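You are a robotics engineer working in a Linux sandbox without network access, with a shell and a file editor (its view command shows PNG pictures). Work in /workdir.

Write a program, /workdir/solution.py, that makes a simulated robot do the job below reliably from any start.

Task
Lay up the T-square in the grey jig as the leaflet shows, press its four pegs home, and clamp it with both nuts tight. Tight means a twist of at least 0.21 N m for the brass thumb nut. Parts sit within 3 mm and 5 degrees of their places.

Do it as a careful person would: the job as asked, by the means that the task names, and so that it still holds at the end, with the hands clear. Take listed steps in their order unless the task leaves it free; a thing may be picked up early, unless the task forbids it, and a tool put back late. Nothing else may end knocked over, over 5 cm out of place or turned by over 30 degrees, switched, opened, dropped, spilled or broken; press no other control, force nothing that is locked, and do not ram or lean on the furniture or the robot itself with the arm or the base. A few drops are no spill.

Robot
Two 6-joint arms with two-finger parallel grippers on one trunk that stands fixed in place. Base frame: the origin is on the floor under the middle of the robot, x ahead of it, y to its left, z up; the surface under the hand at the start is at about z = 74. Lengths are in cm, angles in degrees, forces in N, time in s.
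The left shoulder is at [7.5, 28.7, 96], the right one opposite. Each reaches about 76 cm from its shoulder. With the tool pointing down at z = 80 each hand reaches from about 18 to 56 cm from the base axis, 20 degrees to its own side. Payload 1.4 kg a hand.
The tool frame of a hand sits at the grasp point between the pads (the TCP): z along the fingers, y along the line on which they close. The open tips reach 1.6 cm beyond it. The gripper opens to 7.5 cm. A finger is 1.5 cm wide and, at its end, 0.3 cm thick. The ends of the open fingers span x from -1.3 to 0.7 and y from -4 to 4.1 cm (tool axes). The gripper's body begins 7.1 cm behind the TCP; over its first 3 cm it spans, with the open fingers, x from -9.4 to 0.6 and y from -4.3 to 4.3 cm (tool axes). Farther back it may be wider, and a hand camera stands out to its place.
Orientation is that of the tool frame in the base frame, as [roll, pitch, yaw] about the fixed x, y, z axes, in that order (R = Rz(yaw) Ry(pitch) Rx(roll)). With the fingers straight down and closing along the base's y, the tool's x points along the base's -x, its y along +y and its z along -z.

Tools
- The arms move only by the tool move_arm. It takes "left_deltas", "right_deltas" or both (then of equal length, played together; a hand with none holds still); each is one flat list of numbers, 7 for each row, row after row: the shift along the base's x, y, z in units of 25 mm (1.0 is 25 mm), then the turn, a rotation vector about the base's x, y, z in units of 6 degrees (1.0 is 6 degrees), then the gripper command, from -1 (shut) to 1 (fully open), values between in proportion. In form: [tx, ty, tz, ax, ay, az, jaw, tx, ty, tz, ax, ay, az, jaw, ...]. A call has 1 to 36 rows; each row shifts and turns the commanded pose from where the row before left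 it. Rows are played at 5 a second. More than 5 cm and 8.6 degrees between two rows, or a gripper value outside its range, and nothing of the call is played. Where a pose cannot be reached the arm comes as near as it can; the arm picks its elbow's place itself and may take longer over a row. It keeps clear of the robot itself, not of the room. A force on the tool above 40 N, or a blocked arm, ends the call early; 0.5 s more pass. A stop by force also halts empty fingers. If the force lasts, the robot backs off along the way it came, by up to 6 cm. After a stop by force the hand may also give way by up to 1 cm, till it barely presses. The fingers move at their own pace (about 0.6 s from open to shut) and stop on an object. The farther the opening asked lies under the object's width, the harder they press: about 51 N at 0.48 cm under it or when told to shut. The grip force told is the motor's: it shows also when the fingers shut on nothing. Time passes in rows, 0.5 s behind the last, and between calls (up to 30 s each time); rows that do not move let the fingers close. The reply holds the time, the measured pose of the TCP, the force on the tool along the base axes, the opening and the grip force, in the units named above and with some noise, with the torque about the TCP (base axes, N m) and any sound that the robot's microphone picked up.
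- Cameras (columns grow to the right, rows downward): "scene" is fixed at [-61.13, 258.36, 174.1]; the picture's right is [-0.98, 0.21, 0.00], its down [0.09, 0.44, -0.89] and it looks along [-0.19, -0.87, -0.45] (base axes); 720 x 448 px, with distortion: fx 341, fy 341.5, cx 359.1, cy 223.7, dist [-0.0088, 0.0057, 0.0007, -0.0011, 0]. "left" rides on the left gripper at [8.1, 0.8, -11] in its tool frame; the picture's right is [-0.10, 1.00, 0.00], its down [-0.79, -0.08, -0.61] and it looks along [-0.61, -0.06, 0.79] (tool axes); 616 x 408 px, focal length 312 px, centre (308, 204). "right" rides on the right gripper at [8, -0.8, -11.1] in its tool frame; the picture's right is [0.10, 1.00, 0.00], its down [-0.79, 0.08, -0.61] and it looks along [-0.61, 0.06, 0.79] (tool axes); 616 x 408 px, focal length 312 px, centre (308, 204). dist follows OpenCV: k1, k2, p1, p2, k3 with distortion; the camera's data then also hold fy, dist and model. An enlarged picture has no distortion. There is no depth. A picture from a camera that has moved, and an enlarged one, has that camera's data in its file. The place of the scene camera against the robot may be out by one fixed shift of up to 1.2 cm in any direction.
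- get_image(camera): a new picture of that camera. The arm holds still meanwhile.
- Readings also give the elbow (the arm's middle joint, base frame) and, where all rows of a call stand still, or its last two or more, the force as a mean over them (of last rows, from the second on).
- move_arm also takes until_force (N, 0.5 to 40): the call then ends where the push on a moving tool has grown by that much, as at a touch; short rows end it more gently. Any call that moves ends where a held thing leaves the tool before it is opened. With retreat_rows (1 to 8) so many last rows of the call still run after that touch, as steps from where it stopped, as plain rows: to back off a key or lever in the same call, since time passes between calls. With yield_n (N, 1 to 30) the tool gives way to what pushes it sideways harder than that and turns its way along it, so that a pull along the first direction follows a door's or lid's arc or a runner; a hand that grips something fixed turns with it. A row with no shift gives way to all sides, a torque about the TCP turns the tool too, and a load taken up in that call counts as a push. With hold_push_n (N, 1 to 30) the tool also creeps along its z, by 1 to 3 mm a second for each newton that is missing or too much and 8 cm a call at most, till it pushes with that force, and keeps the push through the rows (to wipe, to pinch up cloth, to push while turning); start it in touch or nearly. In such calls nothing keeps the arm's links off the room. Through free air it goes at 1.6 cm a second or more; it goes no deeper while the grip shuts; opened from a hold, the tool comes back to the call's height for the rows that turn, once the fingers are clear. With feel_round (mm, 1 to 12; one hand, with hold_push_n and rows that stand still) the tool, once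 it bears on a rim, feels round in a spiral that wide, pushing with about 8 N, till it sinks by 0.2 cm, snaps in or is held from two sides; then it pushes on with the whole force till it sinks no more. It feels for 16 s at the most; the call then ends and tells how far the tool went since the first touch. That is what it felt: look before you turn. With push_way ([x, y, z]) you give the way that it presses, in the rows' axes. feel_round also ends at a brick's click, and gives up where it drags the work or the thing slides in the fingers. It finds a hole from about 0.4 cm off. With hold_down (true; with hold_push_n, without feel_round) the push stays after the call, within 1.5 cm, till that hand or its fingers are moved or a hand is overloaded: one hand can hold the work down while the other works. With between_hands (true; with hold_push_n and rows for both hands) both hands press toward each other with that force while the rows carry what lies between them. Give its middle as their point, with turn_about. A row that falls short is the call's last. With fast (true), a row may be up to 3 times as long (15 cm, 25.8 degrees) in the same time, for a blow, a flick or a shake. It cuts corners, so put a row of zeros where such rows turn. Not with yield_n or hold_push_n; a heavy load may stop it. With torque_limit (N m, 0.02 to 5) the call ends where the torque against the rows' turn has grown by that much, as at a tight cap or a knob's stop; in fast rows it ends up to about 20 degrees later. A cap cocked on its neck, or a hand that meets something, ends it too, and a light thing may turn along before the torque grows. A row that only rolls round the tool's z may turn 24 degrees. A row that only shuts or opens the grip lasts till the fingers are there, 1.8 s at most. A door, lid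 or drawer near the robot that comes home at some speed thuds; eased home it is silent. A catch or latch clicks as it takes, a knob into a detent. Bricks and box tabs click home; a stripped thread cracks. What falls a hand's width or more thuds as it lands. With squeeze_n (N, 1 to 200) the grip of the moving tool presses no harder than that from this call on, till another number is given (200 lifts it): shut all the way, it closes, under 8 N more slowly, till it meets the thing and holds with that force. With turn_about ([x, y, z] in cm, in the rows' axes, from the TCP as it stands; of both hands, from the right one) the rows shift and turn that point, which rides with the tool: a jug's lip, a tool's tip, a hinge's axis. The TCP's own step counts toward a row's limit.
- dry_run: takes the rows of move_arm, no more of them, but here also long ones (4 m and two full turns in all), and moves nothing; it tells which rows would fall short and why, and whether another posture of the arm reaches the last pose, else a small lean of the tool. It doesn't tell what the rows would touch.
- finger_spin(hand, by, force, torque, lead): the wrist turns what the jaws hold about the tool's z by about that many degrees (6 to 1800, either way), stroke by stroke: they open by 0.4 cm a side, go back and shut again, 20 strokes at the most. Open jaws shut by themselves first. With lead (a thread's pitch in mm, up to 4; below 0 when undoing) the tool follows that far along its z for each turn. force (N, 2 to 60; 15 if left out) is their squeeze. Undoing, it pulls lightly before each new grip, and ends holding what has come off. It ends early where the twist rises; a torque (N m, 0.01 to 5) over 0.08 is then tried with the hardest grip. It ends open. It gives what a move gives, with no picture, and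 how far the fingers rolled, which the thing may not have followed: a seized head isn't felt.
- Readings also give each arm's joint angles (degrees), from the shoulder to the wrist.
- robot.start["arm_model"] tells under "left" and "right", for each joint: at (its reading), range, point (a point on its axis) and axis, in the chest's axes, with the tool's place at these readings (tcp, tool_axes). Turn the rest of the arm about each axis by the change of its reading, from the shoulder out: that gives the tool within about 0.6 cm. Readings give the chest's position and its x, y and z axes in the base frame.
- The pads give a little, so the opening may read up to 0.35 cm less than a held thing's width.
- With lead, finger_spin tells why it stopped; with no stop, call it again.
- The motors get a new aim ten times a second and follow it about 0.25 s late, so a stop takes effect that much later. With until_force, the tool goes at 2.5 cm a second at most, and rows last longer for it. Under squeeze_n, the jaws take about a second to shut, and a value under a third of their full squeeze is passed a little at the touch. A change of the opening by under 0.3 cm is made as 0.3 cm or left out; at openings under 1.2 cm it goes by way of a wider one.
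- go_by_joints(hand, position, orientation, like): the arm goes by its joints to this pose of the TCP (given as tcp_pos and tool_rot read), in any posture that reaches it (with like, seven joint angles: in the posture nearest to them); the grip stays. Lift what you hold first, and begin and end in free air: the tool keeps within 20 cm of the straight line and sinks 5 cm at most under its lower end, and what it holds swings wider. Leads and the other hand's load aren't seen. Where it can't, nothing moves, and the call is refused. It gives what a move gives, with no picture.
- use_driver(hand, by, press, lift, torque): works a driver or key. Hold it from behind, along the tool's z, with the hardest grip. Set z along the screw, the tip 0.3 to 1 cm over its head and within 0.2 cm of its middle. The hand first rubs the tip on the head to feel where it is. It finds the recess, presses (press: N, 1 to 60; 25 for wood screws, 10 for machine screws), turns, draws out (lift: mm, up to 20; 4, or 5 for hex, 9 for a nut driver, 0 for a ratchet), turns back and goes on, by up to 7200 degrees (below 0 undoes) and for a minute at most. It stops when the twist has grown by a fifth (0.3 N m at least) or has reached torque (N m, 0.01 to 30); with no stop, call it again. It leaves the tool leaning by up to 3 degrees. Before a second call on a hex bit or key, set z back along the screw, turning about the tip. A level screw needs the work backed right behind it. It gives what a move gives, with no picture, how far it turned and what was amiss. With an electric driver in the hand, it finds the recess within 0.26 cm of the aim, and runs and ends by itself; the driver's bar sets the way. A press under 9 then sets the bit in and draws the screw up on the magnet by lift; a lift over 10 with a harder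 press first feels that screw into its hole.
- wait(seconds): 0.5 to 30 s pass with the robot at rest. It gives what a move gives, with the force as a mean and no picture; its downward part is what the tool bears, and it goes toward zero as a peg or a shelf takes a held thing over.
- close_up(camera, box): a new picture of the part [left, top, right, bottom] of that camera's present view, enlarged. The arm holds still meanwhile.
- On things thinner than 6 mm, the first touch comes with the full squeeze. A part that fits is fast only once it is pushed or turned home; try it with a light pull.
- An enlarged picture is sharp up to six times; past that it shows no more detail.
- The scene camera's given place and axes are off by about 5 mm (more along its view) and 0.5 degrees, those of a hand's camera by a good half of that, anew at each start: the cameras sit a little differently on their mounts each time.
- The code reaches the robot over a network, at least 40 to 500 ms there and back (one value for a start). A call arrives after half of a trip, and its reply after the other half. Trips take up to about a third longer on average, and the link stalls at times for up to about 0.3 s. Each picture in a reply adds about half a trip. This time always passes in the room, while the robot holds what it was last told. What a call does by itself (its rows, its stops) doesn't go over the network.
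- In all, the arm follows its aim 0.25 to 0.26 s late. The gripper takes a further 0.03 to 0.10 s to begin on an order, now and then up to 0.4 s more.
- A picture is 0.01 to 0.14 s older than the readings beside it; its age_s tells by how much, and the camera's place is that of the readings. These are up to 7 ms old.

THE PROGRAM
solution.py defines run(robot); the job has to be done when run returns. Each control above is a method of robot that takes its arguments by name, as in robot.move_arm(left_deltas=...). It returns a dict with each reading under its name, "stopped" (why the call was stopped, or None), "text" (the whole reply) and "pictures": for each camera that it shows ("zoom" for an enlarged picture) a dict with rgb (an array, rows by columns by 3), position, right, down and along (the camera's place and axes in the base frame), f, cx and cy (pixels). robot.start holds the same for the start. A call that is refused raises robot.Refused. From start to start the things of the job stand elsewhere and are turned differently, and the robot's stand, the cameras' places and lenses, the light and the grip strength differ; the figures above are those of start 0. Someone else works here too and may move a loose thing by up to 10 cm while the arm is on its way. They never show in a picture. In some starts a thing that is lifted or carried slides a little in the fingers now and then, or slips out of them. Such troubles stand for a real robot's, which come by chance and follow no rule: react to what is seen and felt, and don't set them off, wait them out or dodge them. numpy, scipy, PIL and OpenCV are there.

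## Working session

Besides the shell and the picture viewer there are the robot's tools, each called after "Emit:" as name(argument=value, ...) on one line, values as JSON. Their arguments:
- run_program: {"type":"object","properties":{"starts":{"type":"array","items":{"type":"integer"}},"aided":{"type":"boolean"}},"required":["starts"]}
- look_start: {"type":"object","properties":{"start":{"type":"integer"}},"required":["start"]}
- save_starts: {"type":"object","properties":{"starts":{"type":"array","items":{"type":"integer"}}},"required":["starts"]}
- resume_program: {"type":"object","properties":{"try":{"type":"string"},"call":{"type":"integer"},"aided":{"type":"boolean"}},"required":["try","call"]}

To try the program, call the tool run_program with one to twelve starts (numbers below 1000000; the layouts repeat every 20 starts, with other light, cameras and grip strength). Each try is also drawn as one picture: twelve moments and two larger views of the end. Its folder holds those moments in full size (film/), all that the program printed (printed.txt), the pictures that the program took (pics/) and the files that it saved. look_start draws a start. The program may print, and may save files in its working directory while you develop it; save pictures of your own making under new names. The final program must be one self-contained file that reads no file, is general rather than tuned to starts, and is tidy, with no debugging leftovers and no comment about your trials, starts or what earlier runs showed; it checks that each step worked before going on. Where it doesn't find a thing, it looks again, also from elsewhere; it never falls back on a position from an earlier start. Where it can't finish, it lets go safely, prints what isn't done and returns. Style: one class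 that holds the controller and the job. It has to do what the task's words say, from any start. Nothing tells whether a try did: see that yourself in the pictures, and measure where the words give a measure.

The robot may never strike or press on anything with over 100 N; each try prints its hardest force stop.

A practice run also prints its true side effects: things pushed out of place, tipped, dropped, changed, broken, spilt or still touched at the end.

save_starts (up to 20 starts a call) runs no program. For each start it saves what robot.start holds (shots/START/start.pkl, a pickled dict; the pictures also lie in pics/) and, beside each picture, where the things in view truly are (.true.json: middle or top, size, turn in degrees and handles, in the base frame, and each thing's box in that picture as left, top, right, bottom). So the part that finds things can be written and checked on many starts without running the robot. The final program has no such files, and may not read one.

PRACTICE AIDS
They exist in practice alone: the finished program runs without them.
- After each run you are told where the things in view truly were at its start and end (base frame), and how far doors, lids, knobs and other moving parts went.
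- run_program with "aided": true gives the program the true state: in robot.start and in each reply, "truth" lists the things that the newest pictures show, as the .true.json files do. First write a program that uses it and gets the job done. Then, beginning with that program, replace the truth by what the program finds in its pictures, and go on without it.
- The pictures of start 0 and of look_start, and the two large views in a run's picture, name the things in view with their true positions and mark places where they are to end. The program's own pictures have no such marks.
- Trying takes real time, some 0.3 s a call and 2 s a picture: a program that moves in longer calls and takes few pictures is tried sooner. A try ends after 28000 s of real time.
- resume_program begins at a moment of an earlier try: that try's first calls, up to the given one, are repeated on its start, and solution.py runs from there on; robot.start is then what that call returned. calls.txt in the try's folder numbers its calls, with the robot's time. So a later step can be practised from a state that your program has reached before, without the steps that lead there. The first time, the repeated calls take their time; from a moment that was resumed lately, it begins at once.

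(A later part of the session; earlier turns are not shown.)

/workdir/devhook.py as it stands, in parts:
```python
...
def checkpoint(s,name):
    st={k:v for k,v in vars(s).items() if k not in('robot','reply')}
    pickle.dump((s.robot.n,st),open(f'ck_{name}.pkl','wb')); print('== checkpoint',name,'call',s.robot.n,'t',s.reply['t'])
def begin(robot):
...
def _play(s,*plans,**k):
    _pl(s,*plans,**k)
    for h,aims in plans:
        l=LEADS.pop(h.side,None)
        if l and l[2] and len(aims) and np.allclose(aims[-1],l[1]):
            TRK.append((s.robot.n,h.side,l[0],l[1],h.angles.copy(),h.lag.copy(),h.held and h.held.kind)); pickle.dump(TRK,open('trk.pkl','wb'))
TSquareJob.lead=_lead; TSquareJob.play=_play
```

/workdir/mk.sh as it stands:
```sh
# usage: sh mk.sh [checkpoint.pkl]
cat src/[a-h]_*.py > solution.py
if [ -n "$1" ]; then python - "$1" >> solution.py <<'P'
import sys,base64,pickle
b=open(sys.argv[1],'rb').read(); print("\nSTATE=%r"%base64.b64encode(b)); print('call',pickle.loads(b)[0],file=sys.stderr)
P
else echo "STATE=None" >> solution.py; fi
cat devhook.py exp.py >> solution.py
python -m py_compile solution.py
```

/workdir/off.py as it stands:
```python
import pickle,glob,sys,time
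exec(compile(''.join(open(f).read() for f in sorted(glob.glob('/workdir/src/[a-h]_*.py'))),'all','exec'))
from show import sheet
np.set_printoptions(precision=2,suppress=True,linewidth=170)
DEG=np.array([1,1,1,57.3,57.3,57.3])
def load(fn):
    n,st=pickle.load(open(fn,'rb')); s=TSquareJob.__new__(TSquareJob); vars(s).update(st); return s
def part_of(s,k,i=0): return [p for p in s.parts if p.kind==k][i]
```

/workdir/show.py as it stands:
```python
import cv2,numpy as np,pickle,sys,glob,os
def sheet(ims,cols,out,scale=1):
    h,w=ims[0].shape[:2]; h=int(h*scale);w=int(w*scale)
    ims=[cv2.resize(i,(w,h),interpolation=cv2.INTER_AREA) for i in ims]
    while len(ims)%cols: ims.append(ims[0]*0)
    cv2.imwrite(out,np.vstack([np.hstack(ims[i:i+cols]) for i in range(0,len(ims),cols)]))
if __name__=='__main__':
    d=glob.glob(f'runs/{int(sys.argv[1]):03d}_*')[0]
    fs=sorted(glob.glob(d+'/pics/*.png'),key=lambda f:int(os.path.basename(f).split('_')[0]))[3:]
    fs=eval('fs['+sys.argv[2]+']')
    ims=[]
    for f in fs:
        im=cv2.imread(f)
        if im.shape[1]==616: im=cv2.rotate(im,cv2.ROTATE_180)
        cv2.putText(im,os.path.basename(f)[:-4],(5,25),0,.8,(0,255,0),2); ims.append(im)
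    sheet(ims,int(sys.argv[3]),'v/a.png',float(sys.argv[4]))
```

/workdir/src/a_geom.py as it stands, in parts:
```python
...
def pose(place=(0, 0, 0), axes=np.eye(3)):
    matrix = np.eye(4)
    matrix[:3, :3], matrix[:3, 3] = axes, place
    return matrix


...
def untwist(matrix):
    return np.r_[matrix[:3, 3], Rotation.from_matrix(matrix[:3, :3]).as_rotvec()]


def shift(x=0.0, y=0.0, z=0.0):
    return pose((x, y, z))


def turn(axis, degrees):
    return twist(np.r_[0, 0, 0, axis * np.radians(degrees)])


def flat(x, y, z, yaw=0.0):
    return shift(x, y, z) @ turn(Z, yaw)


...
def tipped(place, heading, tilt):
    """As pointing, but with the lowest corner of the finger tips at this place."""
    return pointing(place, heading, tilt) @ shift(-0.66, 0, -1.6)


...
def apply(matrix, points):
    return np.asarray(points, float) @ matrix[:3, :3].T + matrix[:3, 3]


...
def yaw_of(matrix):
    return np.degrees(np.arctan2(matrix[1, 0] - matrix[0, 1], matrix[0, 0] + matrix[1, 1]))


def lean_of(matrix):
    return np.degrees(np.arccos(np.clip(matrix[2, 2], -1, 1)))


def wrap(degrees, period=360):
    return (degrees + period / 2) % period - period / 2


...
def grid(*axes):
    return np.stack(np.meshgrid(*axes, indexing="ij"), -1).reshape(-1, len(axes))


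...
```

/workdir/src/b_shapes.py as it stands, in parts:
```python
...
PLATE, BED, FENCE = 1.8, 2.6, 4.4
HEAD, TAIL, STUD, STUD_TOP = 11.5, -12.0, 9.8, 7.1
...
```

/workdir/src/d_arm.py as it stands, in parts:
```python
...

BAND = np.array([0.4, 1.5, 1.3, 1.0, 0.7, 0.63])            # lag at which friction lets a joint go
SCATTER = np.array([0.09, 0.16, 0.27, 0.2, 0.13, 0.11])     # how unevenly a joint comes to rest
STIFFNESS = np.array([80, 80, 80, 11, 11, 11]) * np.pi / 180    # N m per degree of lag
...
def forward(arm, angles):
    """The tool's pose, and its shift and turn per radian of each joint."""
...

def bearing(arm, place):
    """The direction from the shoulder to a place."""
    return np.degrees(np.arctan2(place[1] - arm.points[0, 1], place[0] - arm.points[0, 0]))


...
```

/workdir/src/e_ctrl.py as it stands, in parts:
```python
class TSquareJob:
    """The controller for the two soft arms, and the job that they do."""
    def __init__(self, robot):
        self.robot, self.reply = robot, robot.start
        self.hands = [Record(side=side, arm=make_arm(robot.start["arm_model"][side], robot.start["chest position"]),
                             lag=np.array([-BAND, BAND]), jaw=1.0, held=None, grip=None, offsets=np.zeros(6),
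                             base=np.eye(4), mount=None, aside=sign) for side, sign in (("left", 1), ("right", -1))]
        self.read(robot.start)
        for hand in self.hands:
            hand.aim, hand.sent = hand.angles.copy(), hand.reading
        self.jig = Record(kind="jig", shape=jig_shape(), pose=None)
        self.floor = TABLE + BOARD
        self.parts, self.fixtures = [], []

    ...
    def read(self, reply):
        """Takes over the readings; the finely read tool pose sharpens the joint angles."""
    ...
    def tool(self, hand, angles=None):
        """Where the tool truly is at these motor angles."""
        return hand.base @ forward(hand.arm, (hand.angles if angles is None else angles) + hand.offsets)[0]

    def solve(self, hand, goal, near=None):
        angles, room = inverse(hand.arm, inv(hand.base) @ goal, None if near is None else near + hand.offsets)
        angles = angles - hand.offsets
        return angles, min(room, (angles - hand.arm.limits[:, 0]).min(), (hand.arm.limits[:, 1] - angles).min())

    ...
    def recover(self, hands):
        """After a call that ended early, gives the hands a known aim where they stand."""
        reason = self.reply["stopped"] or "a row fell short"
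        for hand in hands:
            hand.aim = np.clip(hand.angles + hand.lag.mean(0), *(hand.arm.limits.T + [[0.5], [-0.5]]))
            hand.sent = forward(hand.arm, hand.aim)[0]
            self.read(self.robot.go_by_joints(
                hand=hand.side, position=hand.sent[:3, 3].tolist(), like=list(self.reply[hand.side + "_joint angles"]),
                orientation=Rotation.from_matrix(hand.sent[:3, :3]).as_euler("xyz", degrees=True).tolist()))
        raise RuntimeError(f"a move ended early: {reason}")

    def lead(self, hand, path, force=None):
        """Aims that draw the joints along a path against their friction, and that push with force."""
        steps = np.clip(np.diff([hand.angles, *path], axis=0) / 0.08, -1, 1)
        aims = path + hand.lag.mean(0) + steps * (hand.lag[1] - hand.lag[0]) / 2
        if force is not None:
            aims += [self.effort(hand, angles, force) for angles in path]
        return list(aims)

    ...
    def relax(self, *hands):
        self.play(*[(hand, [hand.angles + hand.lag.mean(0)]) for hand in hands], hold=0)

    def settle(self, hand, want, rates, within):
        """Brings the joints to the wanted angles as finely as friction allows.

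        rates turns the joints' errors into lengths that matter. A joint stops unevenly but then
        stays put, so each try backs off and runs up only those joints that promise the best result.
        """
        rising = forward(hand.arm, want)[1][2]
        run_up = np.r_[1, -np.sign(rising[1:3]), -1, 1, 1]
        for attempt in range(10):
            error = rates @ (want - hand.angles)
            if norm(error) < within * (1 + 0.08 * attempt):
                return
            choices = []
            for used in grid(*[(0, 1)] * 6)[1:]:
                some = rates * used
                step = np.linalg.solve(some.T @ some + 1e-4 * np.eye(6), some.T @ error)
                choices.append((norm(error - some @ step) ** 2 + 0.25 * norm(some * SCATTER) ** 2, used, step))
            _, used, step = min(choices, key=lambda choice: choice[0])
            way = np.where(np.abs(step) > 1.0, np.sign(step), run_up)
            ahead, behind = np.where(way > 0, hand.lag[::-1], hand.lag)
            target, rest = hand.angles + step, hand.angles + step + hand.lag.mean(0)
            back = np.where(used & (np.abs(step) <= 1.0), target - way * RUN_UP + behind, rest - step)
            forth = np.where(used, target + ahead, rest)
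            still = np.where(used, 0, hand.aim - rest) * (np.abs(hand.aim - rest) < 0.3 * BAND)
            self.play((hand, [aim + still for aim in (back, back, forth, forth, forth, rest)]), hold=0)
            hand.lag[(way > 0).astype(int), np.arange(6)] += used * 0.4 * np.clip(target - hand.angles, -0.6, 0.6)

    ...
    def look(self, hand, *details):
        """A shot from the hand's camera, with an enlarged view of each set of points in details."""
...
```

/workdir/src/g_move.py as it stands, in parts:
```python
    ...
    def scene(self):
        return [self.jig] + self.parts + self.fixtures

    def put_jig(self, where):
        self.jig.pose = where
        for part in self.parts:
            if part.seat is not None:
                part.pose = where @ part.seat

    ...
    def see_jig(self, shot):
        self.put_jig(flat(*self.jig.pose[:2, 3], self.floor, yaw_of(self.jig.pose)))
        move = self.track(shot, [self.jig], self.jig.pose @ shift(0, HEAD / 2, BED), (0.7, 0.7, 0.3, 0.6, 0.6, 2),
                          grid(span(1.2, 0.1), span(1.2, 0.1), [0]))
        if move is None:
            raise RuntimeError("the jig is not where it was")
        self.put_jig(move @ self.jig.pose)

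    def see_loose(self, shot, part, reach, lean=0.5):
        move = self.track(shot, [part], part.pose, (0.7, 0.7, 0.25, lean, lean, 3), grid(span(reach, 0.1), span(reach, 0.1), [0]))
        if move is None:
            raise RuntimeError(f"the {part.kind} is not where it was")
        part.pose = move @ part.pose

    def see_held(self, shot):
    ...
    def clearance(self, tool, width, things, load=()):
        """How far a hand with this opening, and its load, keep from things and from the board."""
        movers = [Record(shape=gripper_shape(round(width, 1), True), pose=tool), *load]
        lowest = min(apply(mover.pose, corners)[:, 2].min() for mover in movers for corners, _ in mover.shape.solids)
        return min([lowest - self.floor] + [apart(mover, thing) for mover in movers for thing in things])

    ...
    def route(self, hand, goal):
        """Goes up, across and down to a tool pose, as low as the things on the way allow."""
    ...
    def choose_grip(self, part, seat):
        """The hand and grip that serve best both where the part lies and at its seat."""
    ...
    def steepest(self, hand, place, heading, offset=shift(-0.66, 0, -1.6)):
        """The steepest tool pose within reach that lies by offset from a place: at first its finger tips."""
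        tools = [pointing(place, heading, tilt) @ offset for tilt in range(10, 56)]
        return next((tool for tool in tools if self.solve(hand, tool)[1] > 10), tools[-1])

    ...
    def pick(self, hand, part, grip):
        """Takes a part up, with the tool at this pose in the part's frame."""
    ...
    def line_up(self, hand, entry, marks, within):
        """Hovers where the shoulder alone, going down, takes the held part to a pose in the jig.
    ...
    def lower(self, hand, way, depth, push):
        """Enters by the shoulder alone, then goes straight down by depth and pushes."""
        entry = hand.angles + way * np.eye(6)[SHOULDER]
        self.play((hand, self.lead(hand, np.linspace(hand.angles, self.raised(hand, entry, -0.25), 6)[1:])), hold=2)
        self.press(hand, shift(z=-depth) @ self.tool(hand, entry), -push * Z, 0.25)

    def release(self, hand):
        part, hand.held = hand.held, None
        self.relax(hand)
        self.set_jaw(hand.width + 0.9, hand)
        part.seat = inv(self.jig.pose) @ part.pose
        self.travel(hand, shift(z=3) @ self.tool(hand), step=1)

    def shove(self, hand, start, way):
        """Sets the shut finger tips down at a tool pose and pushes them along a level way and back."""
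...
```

```bash
cd /workdir && cat > t10.py <<'E'
from off import *
for st in (7,2,3,4):
    D,arms=pickle.load(open(f'runs/024_start{st}/fric.pkl','rb'))
    for si,side in enumerate(('left','right')):
        R=[d for d in D if d[0]==side]; arm=arms[si]
        q=np.array([d[5] for d in R]); lag=np.array([d[4]-d[5] for d in R]); dd=np.array([d[2] for d in R])
        res=lag-np.sign(dd)*[.33,1.3,.88,.82,.63,.58]
        if st in (7,4):
            o=np.argsort(q[:,2])
            for i in o[:12]: print(st,side[0],i,'q',q[i,1:4],'dir',np.sign(dd[i,1:4]),'res',res[i,1:4])
        ok=q[:,2]>40
        grp=np.arange(len(q))//5
        within=np.array([res[i]-res[grp==grp[i]].mean(0) for i in range(len(q))])*(5/4)**.5
        print(st,side,'sd all',res[ok].std(0),'within posture',within[ok].std(0),'mean',res[ok].mean(0),'band',(res*np.sign(dd))[ok].mean(0))
print(arms[0].limits)
E
python t10.py
```

```text
7 l 54 q [69.2  21.   65.68] dir [-1.  1. -1.] res [-2.6   3.98 -2.85]
7 l 53 q [69.3 22.4 65.6] dir [-1.  1. -1.] res [-1.96  3.5  -1.95]
7 l 52 q [68.29 24.53 64.46] dir [-1. -1. -1.] res [-1.6   4.38 -1.81]
7 l 50 q [63.49 28.3  59.1 ] dir [-1.  1. -1.] res [-1.66  2.34 -1.46]
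7 l 51 q [67.65 29.91 63.58] dir [1. 1. 1.] res [-1.31  2.05 -1.56]
7 l 8 q [60.58 32.91 45.81] dir [-1. -1. -1.] res [-0.6   0.97 -0.89]
7 l 9 q [61.38 34.74 46.46] dir [1. 1. 1.] res [ 0.22 -0.69  0.45]
7 l 6 q [61.22 36.72 47.21] dir [-1. -1.  1.] res [-0.11 -0.27  0.25]
7 l 7 q [62.61 37.11 47.21] dir [ 1.  1. -1.] res [-0.55  0.9  -0.8 ]
7 l 5 q [65.02 39.73 44.12] dir [ 1.  1. -1.] res [ 0.21 -0.41 -0.  ]
7 l 33 q [47.84 47.05 75.33] dir [-1. -1. -1.] res [-0.81  1.02 -0.78]
7 l 34 q [49.06 47.99 76.81] dir [1. 1. 1.] res [-0.3   0.29 -0.61]
7 left sd all [0.11 0.27 0.29 0.26 0.18 0.13] within posture [0.11 0.26 0.21 0.24 0.16 0.11] mean [-0.08 -0.1  -0.14 -0.12 -0.03 -0.12] band [ 0.06 -0.11 -0.01  0.06 -0.05  0.02]
7 r 49 q [51.91 44.91 66.39] dir [-1. -1.  1.] res [ 0.39 -1.12  0.56]
7 r 46 q [54.53 45.39 70.16] dir [ 1. -1.  1.] res [ 0.14 -0.49 -0.15]
7 r 45 q [52.32 47.09 67.77] dir [ 1. -1.  1.] res [ 0.65 -0.97  0.62]
7 r 13 q [50.   47.22 78.61] dir [ 1. -1.  1.] res [ 0.01 -0.7   0.14]
7 r 48 q [55.02 47.41 64.  ] dir [ 1. -1. -1.] res [ 0.22 -0.72  0.33]
7 r 12 q [46.52 49.14 75.42] dir [-1. -1.  1.] res [ 0.16 -0.95  0.39]
7 r 47 q [52.29 49.31 67.63] dir [-1.  1. -1.] res [-0.01 -0.96  0.79]
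7 r 11 q [48.99 50.69 73.69] dir [-1. -1. -1.] res [-0.09 -0.4   0.43]
7 r 14 q [52.7  51.4  74.92] dir [ 1.  1. -1.] res [ 0.13 -0.69  0.63]
7 r 10 q [52.13 53.91 77.69] dir [1. 1. 1.] res [-0.06 -0.85 -0.11]
7 r 118 q [47.85 58.12 64.91] dir [-1. -1.  1.] res [-0.71  0.82 -1.05]
7 r 116 q [48.43 58.92 61.31] dir [ 1. -1. -1.] res [-0.16  0.47 -0.63]
7 right sd all [0.11 0.24 0.34 0.33 0.16 0.13] within posture [0.1  0.21 0.24 0.27 0.16 0.13] mean [-0.07 -0.06 -0.29  0.05 -0.05  0.08] band [-0.05  0.    0.11 -0.09  0.08  0.02]
2 left sd all [0.13 0.26 0.32 0.28 0.15 0.18] within posture [0.1  0.22 0.22 0.26 0.14 0.13] mean [-0.03 -0.14 -0.25  0.08 -0.08 -0.  ] band [-0.02 -0.03  0.05 -0.08 -0.02 -0.03]
2 right sd all [0.11 0.23 0.27 0.26 0.14 0.15] within posture [0.1  0.21 0.24 0.24 0.13 0.13] mean [-0.03  0.08 -0.37 -0.01  0.02 -0.06] band [-0.03  0.04  0.03  0.04  0.    0.04]
3 left sd all [0.09 0.25 0.31 0.27 0.2  0.16] within posture [0.09 0.26 0.27 0.24 0.2  0.13] mean [ 0.01  0.01 -0.35  0.01  0.07  0.02] band [-0.01  0.04  0.05  0.07  0.14 -0.05]
3 right sd all [0.11 0.26 0.35 0.29 0.19 0.18] within posture [0.09 0.21 0.28 0.26 0.16 0.16] mean [-0.14 -0.03 -0.22 -0.24  0.04 -0.2 ] band [-0.01  0.02  0.05  0.06 -0.06  0.11]
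4 l 52 q [64.46 24.54 60.45] dir [-1. -1.  1.] res [-1.54  2.83 -1.33]
4 l 53 q [64.03 25.3  59.88] dir [-1.  1. -1.] res [-0.52  0.61 -0.24]
4 l 54 q [62.   27.88 57.47] dir [-1.  1. -1.] res [-0.66 -0.   -0.35]
4 l 51 q [63.88 28.37 58.18] dir [-1. -1.  1.] res [ 0.17 -1.25  0.74]
4 l 101 q [62.11 28.68 63.56] dir [-1. -1. -1.] res [-1.44  3.4  -1.67]
4 l 102 q [61.92 29.11 63.3 ] dir [-1.  1. -1.] res [-0.79  0.88 -0.88]
4 l 50 q [66.89 30.79 55.99] dir [ 1.  1. -1.] res [-0.05 -0.39 -0.13]
4 l 103 q [59.59 33.08 60.78] dir [-1.  1. -1.] res [-0.48  0.31 -0.3 ]
4 l 104 q [58.89 34.47 64.08] dir [-1.  1.  1.] res [-1.08  0.96 -1.22]
4 l 117 q [59.8  34.56 57.55] dir [ 1. -1. -1.] res [ 0.01  0.16 -0.58]
4 l 5 q [65.59 34.68 43.98] dir [ 1. -1. -1.] res [-0.15  0.21 -0.38]
4 l 100 q [64.21 35.88 65.97] dir [1. 1. 1.] res [-0.41  0.43 -0.45]
4 left sd all [0.15 0.32 0.43 0.34 0.16 0.15] within posture [0.15 0.29 0.33 0.28 0.13 0.13] mean [-0.05 -0.3   0.24 -0.29  0.02 -0.11] band [ 0.11 -0.03 -0.06  0.01  0.02  0.06]
4 r 30 q [59.41 34.62 78.22] dir [ 1. -1.  1.] res [-1.14  2.   -1.28]
4 r 31 q [57.92 36.2  76.39] dir [-1.  1. -1.] res [-0.93  0.76 -0.34]
4 r 32 q [57.88 36.86 75.98] dir [-1.  1. -1.] res [-1.05  0.46 -0.44]
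4 r 124 q [51.38 36.89 70.31] dir [-1. -1. -1.] res [-0.47  1.66  0.33]
4 r 43 q [57.19 38.06 43.35] dir [-1. -1. -1.] res [-0.69  0.81  0.11]
4 r 33 q [56.89 38.35 73.56] dir [-1.  1. -1.] res [-0.94  0.61 -0.32]
4 r 41 q [60.78 38.79 48.2 ] dir [ 1. -1.  1.] res [-0.15  0.28 -0.17]
4 r 120 q [56.13 38.88 70.36] dir [ 1. -1. -1.] res [-0.45  0.82  0.69]
4 r 44 q [58.09 39.21 44.22] dir [1. 1. 1.] res [-0.16  0.02  0.08]
4 r 34 q [56.62 39.26 74.93] dir [-1.  1.  1.] res [-0.86  0.29 -0.4 ]
4 r 42 q [59.11 41.09 46.  ] dir [-1.  1. -1.] res [-0.48 -0.33  0.33]
4 r 40 q [58.13 41.13 46.33] dir [-1. -1.  1.] res [-0.14 -0.94  0.42]
4 right sd all [0.14 0.31 0.43 0.31 0.15 0.17] within posture [0.11 0.24 0.31 0.28 0.13 0.16] mean [-0.14 -0.4   0.12 -0.03 -0.15 -0.17] band [ 0.08  0.16  0.02 -0.05 -0.02 -0.07]
[[-148.  173.]
 [ -88.  118.]
 [  18.  175.]
 [ -88.   88.]
 [   2.  178.]
 [-118.  118.]]
```

```bash
cd /workdir && cat > t10.py <<'E'
from off import *
for st in (7,2,3,4):
    D,arms=pickle.load(open(f'runs/024_start{st}/fric.pkl','rb'))
    for si,side in enumerate(('left','right')):
        R=[d for d in D if d[0]==side]; arm=arms[si]
        if side=='left' and st in (7,2): R=R[:50]
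        R=[d for d in R if d[5][2]>30]
        q=np.array([d[5] for d in R]); lag=np.array([d[4]-d[5] for d in R]); dd=np.array([d[2] for d in R])
        res=lag-np.sign(dd)*[.33,1.3,.88,.82,.63,.58]
        w=1/np.array([.11,.25,.3,.28,.16,.14])
        A=np.vstack([np.degrees(np.linalg.inv(forward(arm,a)[1]))*w[:,None] for a in q]); y=(res*w).ravel()
        B=np.vstack([np.diag(w) for a in q])
        out=[]
        for M in (A,B,np.c_[A,B]):
            c=np.linalg.lstsq(M,y,rcond=None)[0]; out.append((c,(y-M@c).reshape(-1,6).std(0)/w))
        print(st,side,'raw',np.sqrt((res**2).mean(0)),'cart',out[0][1],out[0][0]*DEG,'joint',out[1][1],'both',out[2][1])
E
python t10.py
```

```text
7 left raw [0.12 0.34 0.36 0.34 0.18 0.16] cart [0.11 0.3  0.33 0.27 0.16 0.12] [ 0.07  0.02  0.06 -0.11 -0.21 -0.03] joint [0.11 0.32 0.36 0.29 0.17 0.12] both [0.11 0.29 0.31 0.26 0.16 0.12]
7 right raw [0.13 0.24 0.45 0.33 0.17 0.15] cart [0.11 0.22 0.31 0.32 0.17 0.13] [ 0.1  -0.02  0.13  0.11 -0.16 -0.12] joint [0.11 0.24 0.34 0.33 0.16 0.13] both [0.11 0.22 0.29 0.3  0.17 0.13]
2 left raw [0.13 0.37 0.26 0.24 0.15 0.21] cart [0.11 0.24 0.24 0.23 0.16 0.17] [-0.02 -0.04  0.12 -0.09 -0.13  0.05] joint [0.12 0.23 0.26 0.24 0.15 0.17] both [0.11 0.24 0.24 0.23 0.15 0.16]
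2 right raw [0.11 0.25 0.46 0.26 0.14 0.16] cart [0.1  0.23 0.27 0.26 0.14 0.14] [ 0.15 -0.01  0.08  0.01 -0.2   0.02] joint [0.11 0.23 0.27 0.26 0.14 0.15] both [0.1  0.23 0.27 0.25 0.14 0.14]
3 left raw [0.1  0.27 0.5  0.29 0.21 0.16] cart [0.1  0.27 0.34 0.29 0.2  0.16] [ 0.09 -0.02  0.1   0.02 -0.18  0.05] joint [0.1  0.27 0.34 0.29 0.2  0.16] both [0.1  0.26 0.33 0.27 0.2  0.16]
3 right raw [0.18 0.26 0.4  0.38 0.19 0.27] cart [0.1  0.23 0.33 0.29 0.2  0.18] [ 0.17 -0.11  0.07 -0.03 -0.31  0.02] joint [0.11 0.26 0.35 0.29 0.19 0.18] both [0.1  0.23 0.32 0.29 0.19 0.17]
4 left raw [0.16 0.44 0.49 0.45 0.16 0.18] cart [0.14 0.31 0.43 0.33 0.16 0.15] [ 0.03  0.05  0.1  -0.03 -0.26 -0.02] joint [0.15 0.32 0.43 0.34 0.16 0.15] both [0.14 0.31 0.42 0.33 0.16 0.14]
4 right raw [0.19 0.54 0.51 0.34 0.2  0.23] cart [0.13 0.31 0.47 0.32 0.15 0.16] [-0.05 -0.06  0.17  0.09 -0.11  0.13] joint [0.14 0.32 0.48 0.33 0.15 0.17] both [0.13 0.29 0.42 0.31 0.14 0.16]
```

```bash
cd /workdir && cat > t10.py <<'E'
from off import *
s=load('runs/023_start7/ck_stem_in.pkl'); L,R=s.hands
print(R.offsets,R.base[:3,3],L.offsets,L.base[:3,3])
for p in s.parts: print(p.kind,p.pose[:3,3],round(yaw_of(p.pose),1))
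for i in (0,1):
    f=part_of(s,'filler',i); 
    if abs(wrap(yaw_of(f.pose)))>90: f.pose=f.pose@turn(Z,180)
    for spot in (-0.2,-0.9,-2):
        print(i,spot,[(t,round(s.solve(R,f.pose@tipped((spot,0,.04),0,t))[0][2]),round(s.clearance(f.pose@tipped((spot,0,.04),0,t),5.6,[x for x in s.scene() if x is not f]),2)) for t in (30,35,38,41,44,47)])
for a in (1,-1):
    w=s.jig.pose@flat(a*4.75,HEAD,3.55)
    for spot in (0.5,-0.2,-0.9,-2):
        print(a,spot,[(t,round(s.solve(R,w@tipped((spot,0,.04),0,t))[1]),round(s.clearance(w@tipped((spot,0,.04),0,t),4.6,s.scene()),2)) for t in (25,30,35,38,41,44,47)])
s2=load('runs/022_start7/ck_stem_held.pkl'); print(s2.hands[1].angles)
E
python t10.py
```

```text
[-2.51 -0.24  0.6   0.81 -0.1  -0.35] [0.09 0.13 0.18] [ 2.36  0.41 -1.28 -3.88  3.33  5.17] [-0.09 -0.13  0.26]
stem [47.54 -8.72 78.63] 84.1
bar [58.8  14.25 75.8 ] 177.8
dark cheek [49.22  3.21 77.86] -7.1
red cheek [56.25 30.   75.8 ] 0.0
filler [ 66.6  -39.45  75.8 ] 0.0
filler [ 66.9 -31.5  75.8] 0.0
nut [ 48.9  -30.75  74.9 ] 0.0
nut [ 48.6 -38.7  74.9] 0.0
peg [ 57.6 -29.8  74.9] 0.0
peg [ 57.2 -38.6  74.9] 0.0
peg [ 57.4 -34.2  74.9] 0.0
peg [ 57.2 -43.   74.9] 0.0
0 -0.2 [(30, 32, np.float64(0.94)), (35, 52, np.float64(0.94)), (38, 59, np.float64(0.94)), (41, 66, np.float64(0.94)), (44, 71, np.float64(0.94)), (47, 76, np.float64(0.94))]
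0 -0.9 [(30, 40, np.float64(0.94)), (35, 56, np.float64(0.94)), (38, 63, np.float64(0.94)), (41, 69, np.float64(0.94)), (44, 74, np.float64(0.94)), (47, 79, np.float64(0.94))]
0 -2 [(30, 49, np.float64(0.94)), (35, 62, np.float64(0.94)), (38, 68, np.float64(0.94)), (41, 74, np.float64(0.94)), (44, 79, np.float64(0.94)), (47, 84, np.float64(0.94))]
1 -0.2 [(30, 38, np.float64(0.94)), (35, 55, np.float64(0.94)), (38, 62, np.float64(0.94)), (41, 69, np.float64(0.94)), (44, 74, np.float64(0.94)), (47, 79, np.float64(0.94))]
1 -0.9 [(30, 45, np.float64(0.94)), (35, 59, np.float64(0.94)), (38, 66, np.float64(0.94)), (41, 72, np.float64(0.94)), (44, 77, np.float64(0.94)), (47, 82, np.float64(0.94))]
1 -2 [(30, 53, np.float64(0.94)), (35, 65, np.float64(0.94)), (38, 71, np.float64(0.94)), (41, 77, np.float64(0.94)), (44, 82, np.float64(0.94)), (47, 86, np.float64(0.94))]
1 0.5 [(25, -5, np.float64(-0.19)), (30, 20, np.float64(-0.09)), (35, 33, np.float64(0.01)), (38, 39, np.float64(0.07)), (41, 45, np.float64(-0.05)), (44, 49, np.float64(-0.85)), (47, 54, np.float64(-1.31))]
1 -0.2 [(25, -1, np.float64(0.4)), (30, 24, np.float64(0.4)), (35, 36, np.float64(0.4)), (38, 42, np.float64(0.4)), (41, 47, np.float64(-0.19)), (44, 51, np.float64(-0.95)), (47, 55, np.float64(-1.7))]
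1 -0.9 [(25, 11, np.float64(0.4)), (30, 28, np.float64(0.4)), (35, 39, np.float64(0.4)), (38, 44, np.float64(0.39)), (41, 49, np.float64(-0.33)), (44, 53, np.float64(-1.02)), (47, 54, np.float64(-1.66))]
1 -2 [(25, 20, np.float64(0.4)), (30, 34, np.float64(0.4)), (35, 43, np.float64(0.4)), (38, 48, np.float64(0.22)), (41, 52, np.float64(-0.32)), (44, 56, np.float64(-0.52)), (47, 54, np.float64(-0.68))]
-1 0.5 [(25, 46, np.float64(0.4)), (30, 52, np.float64(0.4)), (35, 59, np.float64(0.4)), (38, 58, np.float64(0.4)), (41, 55, np.float64(0.4)), (44, 53, np.float64(0.4)), (47, 50, np.float64(0.4))]
-1 -0.2 [(25, 46, np.float64(0.4)), (30, 53, np.float64(0.4)), (35, 59, np.float64(0.4)), (38, 58, np.float64(0.4)), (41, 55, np.float64(0.37)), (44, 52, np.float64(0.3)), (47, 50, np.float64(0.22))]
-1 -0.9 [(25, 47, np.float64(0.18)), (30, 53, np.float64(0.11)), (35, 60, np.float64(0.02)), (38, 57, np.float64(-0.04)), (41, 55, np.float64(-0.1)), (44, 52, np.float64(-0.15)), (47, 49, np.float64(-0.17))]
-1 -2 [(25, 48, np.float64(-0.36)), (30, 54, np.float64(-0.36)), (35, 60, np.float64(-0.36)), (38, 57, np.float64(-0.36)), (41, 54, np.float64(-0.36)), (44, 51, np.float64(-0.36)), (47, 49, np.float64(-0.36))]
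[  5.31  83.12  18.11  64.5   57.68 -59.98]
```

```bash
cd /workdir && python - <<'E'
p='src/d_arm.py'; s=open(p).read()
s=s.replace("""BAND = np.array([0.4, 1.5, 1.3, 1.0, 0.7, 0.63])            # lag at which friction lets a joint go
""","""BAND = np.array([0.34, 0.5, 0.92, 0.68, 0.6, 0.58])         # lag at which friction lets a joint go
BAND_GROWTH = np.array([0, 0.02, 0, 0.028, 0.023, 0])       # more of it for each cm of level leverage
""")
s=s.replace('''def bearing(arm, place):''','''def friction(arm, angles):
    """How far each joint trails its aim while it moves."""
    return BAND + BAND_GROWTH * np.abs(forward(arm, angles)[1][2])


def bearing(arm, place):''')
open(p,'w').write(s)
p='src/e_ctrl.py'; s=open(p).read()
s=s.replace("""                             lag=np.array([-BAND, BAND]), jaw=1.0, held=None, grip=None, offsets=np.zeros(6),
                             base=np.eye(4), mount=None, aside=sign) for side, sign in (("left", 1), ("right", -1))]""",
"""                             jaw=1.0, held=None, grip=None, offsets=np.zeros(6), base=np.eye(4), mount=None, aside=sign)
                      for side, sign in (("left", 1), ("right", -1))]""")
s=s.replace("hand.angles + hand.lag.mean(0), *(hand","hand.angles, *(hand")
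s=s.replace("aims = path + hand.lag.mean(0) + steps * (hand.lag[1] - hand.lag[0]) / 2","aims = path + steps * [friction(hand.arm, angles) for angles in path]")
s=s.replace("[hand.angles + hand.lag.mean(0)]","[hand.angles]")
s=s.replace("""        run_up = np.r_[1, -np.sign(rising[1:3]), -1, 1, 1]
""","""        run_up = np.r_[1, -np.sign(rising[1:3]), -1, 1, 1]
        lag = np.outer((-1, 1), friction(hand.arm, want))
""")
s=s.replace("hand.lag","lag")
open(p,'w').write(s)
p='src/g_move.py'; s=open(p).read()
s=s.replace("return min([lowest - self.floor] +","return min([lowest - self.floor + 0.6] +")
open(p,'w').write(s)
s=open('devhook.py').read()
s=s.replace("h.lag.copy()","None")
open('devhook.py','w').write(s)
E
grep -n "lag" src/e_ctrl.py
cat > exp.py <<'E'
_pl2=TSquareJob.play
def pl(s,*p,**k):
    _pl2(s,*p,**k); h=p[0][0]; print('    play',s.robot.n,apply(inv(s.jig.pose)@s.tool(h),[.66,0,1.6]),h.force,h.torque)
def err(s,part,seat): return untwist(inv(s.jig.pose@seat)@part.pose)*DEG
def check(s,R,*parts):
    head=apply(s.jig.pose,[0,HEAD,4])
    s.route(R,s.steepest(R,head,20,shift(2,0,-6)))
    shot=s.look(R,apply(s.jig.pose,grid((-8,8),(HEAD-3,HEAD+3),[4]))); s.see_jig(shot)
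    for p in parts:
        s.see_loose(shot,p,0.8,3); p.seat=inv(s.jig.pose)@p.pose; print('  IN JIG',p.kind,untwist(p.seat)*DEG,apply(p.seat,[14,0,0]) if p.kind=='stem' else '')
def run(robot):
    s=begin(robot); L,R=s.hands
    st=s.parts[0]; fl=[p for p in s.parts if p.kind=='filler']
    for a,f in zip((1,-1),fl[::-1]):
        TSquareJob.play=pl
        edge=apply(st.seat,[8,-1.9*a,0])[0]
        if a<0 or edge>1.75:
            s.shove(R,s.jig.pose@tipped((edge+a*1.2-(a<0)*0.8,7,2.8),0,30),-a*s.jig.pose[:3,0]*(1.2+abs(edge-a*1.9)+0.5))
            TSquareJob.play=_pl2
            st.seat=flat(0,HEAD+1.9-14,3.55,90); s.put_jig(s.jig.pose); check(s,R,st)
        TSquareJob.play=_pl2
        seat=flat(a*4.75,HEAD,3.55)
        merit,hand,grip,t1,t2=s.choose_grip(f,seat); print(merit,hand.side,grip[:3,3],180-lean_of(grip))
        f.pose=f.pose@t1; seat=seat@t2
        s.pick(hand,f,grip)
        checkpoint(s,f'filler_held{a}')
        way=s.line_up(hand,shift(z=FENCE-0.1-3.55)@seat,np.array([(-2.85,0,0),(2.85,0,0)]),0.05)
        checkpoint(s,f'filler_up{a}')
        TSquareJob.play=pl
        s.lower(hand,way,FENCE-0.1-3.55,3)
        shot=s.look(hand); s.see_held(shot); s.see_jig(shot); print('seat err',err(s,f,seat))
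        s.release(hand)
        TSquareJob.play=_pl2
        f.seat=seat; s.put_jig(s.jig.pose)
        check(s,R,f,st)
        checkpoint(s,f'filler_in{a}')
E
sh mk.sh runs/023_start7/ck_stem_in.pkl
```

```text
114:        lag = np.outer((-1, 1), friction(hand.arm, want))
126:            ahead, behind = np.where(way > 0, lag[::-1], lag)
127:            target, rest = hand.angles + step, hand.angles + step + lag.mean(0)
132:            lag[(way > 0).astype(int), np.arange(6)] += used * 0.4 * np.clip(target - hand.angles, -0.6, 0.6)call 148
```

Emit:
resume_program(try="023_start7", call=148)

```text
start 7: the program ran to its end; ended at 481 s after 133 calls; force stops 0; side effects: ts jig was pushed out of place; picture: runs/025_start7/film.png
truly, at the start (base frame, cm): dark head cheek middle [54.5, 24.0, 76.3], turned -90.0 degrees; long stem middle [70.9, -6.5, 76.0], turned -90.0 degrees; red head cheek middle [54.5, 32.0, 76.1], turned -90.0 degrees; clamping bar middle [57.5, 16.2, 76.4], turned -90.0 degrees; filler block middle [67.5, -29.0, 76.0], turned -90.0 degrees; filler block middle [67.5, -37.0, 76.0], turned -90.0 degrees; brass thumb nut middle [49.5, -29.0, 75.6], turned -90.0 degrees; brass thumb nut middle [49.5, -37.0, 75.6], turned -90.0 degrees; birch peg middle [58.0, -27.5, 76.3], turned -90.0 degrees; birch peg middle [58.0, -32.0, 76.3], turned -90.0 degrees; birch peg middle [58.0, -36.5, 76.3], turned -90.0 degrees; birch peg middle [58.0, -41.0, 76.3], turned -90.0 degrees; squaring jig middle [54.3, -6.5, 78.4], turned -90.0 degrees; square board middle [58.5, -5.0, 74.9], turned -90.0 degrees
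truly, at the end (base frame, cm): dark head cheek middle [48.1, 4.9, 78.0], turned -94.0 degrees; long stem middle [47.2, -7.2, 78.7], turned -94.0 degrees; red head cheek middle [54.5, 32.0, 76.1], turned -90.0 degrees; clamping bar middle [57.5, 16.2, 76.4], turned -90.0 degrees; filler block middle [52.9, 4.5, 78.7], turned -94.0 degrees; filler block middle [43.3, 5.3, 78.7], turned -94.0 degrees; brass thumb nut middle [49.5, -37.0, 75.6], turned -90.0 degrees; birch peg middle [58.0, -32.0, 76.3], turned -90.0 degrees; birch peg middle [58.0, -36.5, 76.3], turned -90.0 degrees; birch peg middle [58.0, -41.0, 76.3], turned -90.0 degrees; squaring jig middle [47.2, -6.6, 78.4], turned -94.0 degrees; square board middle [58.5, -5.0, 74.9], turned -90.0 degrees; square leaflet middle [85.9, -0.2, 87.3], turned -90.0 degrees
.03  0.   -0.01]
   see 216 r jig met 0.77 [ 0.16 -0.25  0.28  0.39  0.12 -0.2 ] sd [0.01 0.01 0.02]
   see 216 r stem met 0.93 [ 0.05 -0.16 -0.17 -0.47 -0.43  0.11] sd [0.07 0.11 0.14]
  IN JIG stem [ 0.16 -0.55  3.38 -0.03 -0.7  90.12] [ 0.13 13.45  3.48]
0.6066666666666636 right [-0.43  0.    1.76] 30.0
   see 218 r filler met 0.81 [ 0.59 -0.08  0.12  0.01  0.1  -2.19] sd [0.09 0.02 0.08]
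   see 221 r filler met 0.73 [ 0.05  0.06 -0.03 -0.23 -0.08 -0.25] sd [0.03 0.01 0.02]
   see 234 r filler met 0.74 [-0.04  0.   -0.07  0.03 -0.06 -0.05] sd [0.08 0.02 0.11]
== checkpoint filler_held-1 call 234 t 411.9
   see 238 r filler met 0.72 [-0.03  0.01 -0.03  0.41 -0.43 -0.03] sd [0.02 0.01 0.03]
   see 238 r jig met 0.69 [-0.02 -0.09  0.25  0.39  0.24 -0.17] sd [0.01 0.01 0.01]
   see 246 r filler met 0.77 [ 0.03  0.   -0.01 -0.01  0.38 -0.08] sd [0.02 0.01 0.03]
   see 246 r jig met 0.68 [-0.09  0.15  0.26  0.42  0.35  0.27] sd [0.01 0.   0.01]
   see 257 r filler met 0.77 [ 0.   -0.   -0.    0.03 -0.03 -0.01] sd [0.02 0.01 0.03]
   see 257 r jig met 0.69 [ 0.04 -0.04  0.29  0.37  0.3  -0.01] sd [0.02 0.01 0.01]
   see 266 r filler met 0.79 [-0.    0.    0.01 -0.   -0.04 -0.03] sd [0.02 0.01 0.03]
   see 266 r jig met 0.68 [-0.05  0.04  0.32  0.38  0.33  0.07] sd [0.02 0.   0.01]
   see 272 r filler met 0.78 [ 0.    0.   -0.   -0.04 -0.07  0.05] sd [0.02 0.01 0.03]
   see 272 r jig met 0.69 [ 0.04 -0.05  0.25  0.37  0.33 -0.12] sd [0.02 0.01 0.01]
== checkpoint filler_up-1 call 272 t 466.4
    play 273 [-5.42 11.38  3.65] [-1.7 -2.7  1.9] [-0.02 -0.02 -0.01]
    play 274 [-5.55 11.49  3.49] [-1.  -1.5  7.6] [-0.09  0.07 -0.03]
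   see 275 r filler met 0.82 [ 0.04 -0.01 -0.01 -0.04 -0.04 -0.02] sd [0.08 0.02 0.11]
   see 275 r jig met 0.72 [-0.09 -0.07  0.11  0.3   0.29 -0.04] sd [0.04 0.01 0.02]
seat err [ 0.02  0.04  0.78 -0.08  0.33  0.12]
    play 276 [-5.31 11.5   3.82] [-0.8 -2.4  3.3] [-0.03 -0.03  0.  ]
    play 277 [-5.28 11.53  3.87] [-0.2 -1.4  1.4] [0.02 0.01 0.07]
    play 278 [-5.29 11.4   6.78] [-1.  -0.3 -1.7] [0.01 0.   0.01]
   see 281 r jig met 0.78 [ 0.27  0.03  0.29  0.46  0.1  -0.06] sd [0.01 0.01 0.03]
   see 281 r filler met 0.91 [ 0.03  0.05 -0.05  0.56  0.41  0.1 ] sd [0.04 0.04 0.09]
  IN JIG filler [-4.72 11.55  3.5   0.56  0.41  0.1 ] 
   see 281 r stem met 0.93 [ 0.03 -0.03 -0.04 -0.23  0.17 -0.09] sd [0.07 0.1  0.13]
  IN JIG stem [ 0.19 -0.52  3.34 -0.34 -0.75 90.03] [ 0.19 13.48  3.4 ]
== checkpoint filler_in-1 call 281 t 480.2
```

```bash
cd /workdir && head -c 4300 runs/025_start7/printed.txt; python vs.py 25 281:01,275:0,272:0 2 1.2
```

```text
0.6066666666666631 right [-0.43  0.    1.76] 30.0
   see 150 r filler met 0.85 [ 0.3   0.05  0.09  0.02  0.05 -2.33] sd [0.09 0.02 0.07]
   see 153 r filler met 0.77 [ 0.01  0.11 -0.05 -0.22 -0.11 -0.21] sd [0.03 0.01 0.02]
   see 160 r filler met 0.78 [0.2  0.   0.11 0.01 0.36 0.03] sd [0.06 0.02 0.1 ]
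== checkpoint filler_held1 call 160 t 289.1
   see 164 r filler met 0.80 [ 0.02  0.02 -0.06  0.13 -0.15 -0.  ] sd [0.02 0.01 0.03]
   see 164 r jig met 0.67 [ 0.03  0.06  0.28  0.31 -0.17 -0.17] sd [0.03 0.02 0.04]
   see 176 r filler met 0.78 [-0.   -0.    0.01  0.06  0.02 -0.03] sd [0.02 0.01 0.03]
   see 176 r jig met 0.72 [-0.    0.02  0.35  0.14 -0.14  0.06] sd [0.02 0.01 0.03]
   see 189 r filler met 0.78 [ 0.01  0.   -0.01  0.05  0.03 -0.01] sd [0.02 0.01 0.03]
   see 189 r jig met 0.75 [-0.02 -0.    0.34  0.2   0.06  0.02] sd [0.02 0.01 0.03]
   see 199 r filler met 0.79 [-0.   -0.    0.    0.02 -0.02  0.01] sd [0.02 0.01 0.03]
   see 199 r jig met 0.73 [-0.02  0.02  0.34  0.15 -0.03  0.03] sd [0.02 0.01 0.03]
== checkpoint filler_up1 call 199 t 350.0
    play 200 [ 4.63 11.41  4.21] [-1.8 -0.4  0.5] [-0.03  0.    0.01]
    play 201 [ 4.66 11.45  3.84] [3.1 2.6 3.6] [0.01 0.09 0.03]
   see 202 r filler met 0.85 [ 0.03 -0.01 -0.03  0.01 -0.57  0.02] sd [0.06 0.02 0.1 ]
   see 202 r jig met 0.74 [ 0.04  0.    0.28  0.36 -0.08 -0.16] sd [0.07 0.04 0.08]
seat err [-0.15 -0.04  0.06 -0.49 -0.08  0.6 ]
    play 203 [ 4.6  11.41  3.87] [-2.2 -3.3 -1.3] [ 0.01 -0.04 -0.02]
    play 204 [ 4.6  11.5   4.09] [ 1.6  2.1 -0.2] [-0.01 -0.02 -0.02]
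    play 205 [ 4.57 11.41  6.87] [-3.2 -2.1  0.1] [-0.01  0.    0.01]
   see 208 r jig met 0.77 [-0.24  0.11  0.44  0.48  0.06  0.5 ] sd [0.01 0.01 0.03]
   see 208 r filler met 0.88 [ 0.03  0.04 -0.06  0.42 -0.17  0.4 ] sd [0.15 0.08 0.14]
  IN JIG filler [ 4.78 11.54  3.49  0.42 -0.17  0.4 ] 
   see 208 r stem met 0.93 [ 0.05 -0.11 -0.11 -0.64 -0.06  0.08] sd [0.07 0.1  0.13]
  IN JIG stem [-0.07 -0.49  3.32 -0.53 -0.86 91.26] [-0.38 13.5   3.36]
== checkpoint filler_in1 call 208 t 363.4
    play 209 [-4.19  6.95  5.58] [ 2.8  2.3 -0.1] [0.   0.05 0.03]
    play 210 [-4.32  6.84  2.57] [1.1 0.5 0.8] [-0.01  0.04  0.01]
    play 211 [-2.83  6.58  2.56] [-3.8 -2.7  0.7] [ 0.05 -0.04  0.  ]
    play 212 [-3.67  6.39  2.37] [ 1.7  2.4 -1.7] [0.   0.03 0.04]
    play 213 [-3.73  6.12  6.19] [-0.2 -0.5 -1.1] [ 0.03  0.   -0.01]
   see 216 r jig met 0.77 [ 0.16 -0.25  0.28  0.39  0.12 -0.2 ] sd [0.01 0.01 0.02]
   see 216 r stem met 0.93 [ 0.05 -0.16 -0.17 -0.47 -0.43  0.11] sd [0.07 0.11 0.14]
  IN JIG stem [ 0.16 -0.55  3.38 -0.03 -0.7  90.12] [ 0.13 13.45  3.48]
0.6066666666666636 right [-0.43  0.    1.76] 30.0
   see 218 r filler met 0.81 [ 0.59 -0.08  0.12  0.01  0.1  -2.19] sd [0.09 0.02 0.08]
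   see 221 r filler met 0.73 [ 0.05  0.06 -0.03 -0.23 -0.08 -0.25] sd [0.03 0.01 0.02]
   see 234 r filler met 0.74 [-0.04  0.   -0.07  0.03 -0.06 -0.05] sd [0.08 0.02 0.11]
== checkpoint filler_held-1 call 234 t 411.9
   see 238 r filler met 0.72 [-0.03  0.01 -0.03  0.41 -0.43 -0.03] sd [0.02 0.01 0.03]
   see 238 r jig met 0.69 [-0.02 -0.09  0.25  0.39  0.24 -0.17] sd [0.01 0.01 0.01]
   see 246 r filler met 0.77 [ 0.03  0.   -0.01 -0.01  0.38 -0.08] sd [0.02 0.01 0.03]
   see 246 r jig met 0.68 [-0.09  0.15  0.26  0.42  0.35  0.27] sd [0.01 0.   0.01]
   see 257 r filler met 0.77 [ 0.   -0.   -0.    0.03 -0.03 -0.01] sd [0.02 0.01 0.03]
   see 257 r jig met 0.69 [ 0.04 -0.04  0.29  0.37  0.3  -0.01] sd [0.02 0.01 0.01]
   see 266 r filler met 0.79 [-0.    0.    0.01 -0.   -0.04 -0.03] sd [0.02 0.01 0.03]
   see 266 r jig met 0.68 [-0.05  0.04  0.32  0.38  0.33  0.07] sd [0.02 0.   0.01]
   see 272 r filler met 0.78 [ 0.    0.   -0.   -0.04 -0.07  0.05] sd [0.02 0.01 0.03]
   see 272 r jig met 0.69 [ 0.04 -0.05  0.25  0.37  0.33 -0.12] sd [0.02 0.01 0.01]
== checkpoint filler_up-1 call 272 t 466.4
    play 273 [-5.42 11.38  3.65] [-1.7 -2.7  1.9] [-0.02 -0.02 -0.01]
    play 274 [-5.55 11.49  3.49] [-1.  -1.5  7.6] [-0.09  0.07 -0.03]
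   see 275 r filler met 0.82 [ 0.04 -0.01 -0.01 -0.04 -0.04 -0.02] sd [0.08 0.02 0.11]
   see 275 r jig met 0.72 [-0.09 -0.07  0.11  0.3   0.29 -0.04] sd [0.04 0.01 0.02]
seat err [ 0.02  0.04  0.78 -0.08  0.33  0.12]
    play 276 [-5.31 11.5   3.82] [-0.8 -2.4 
```

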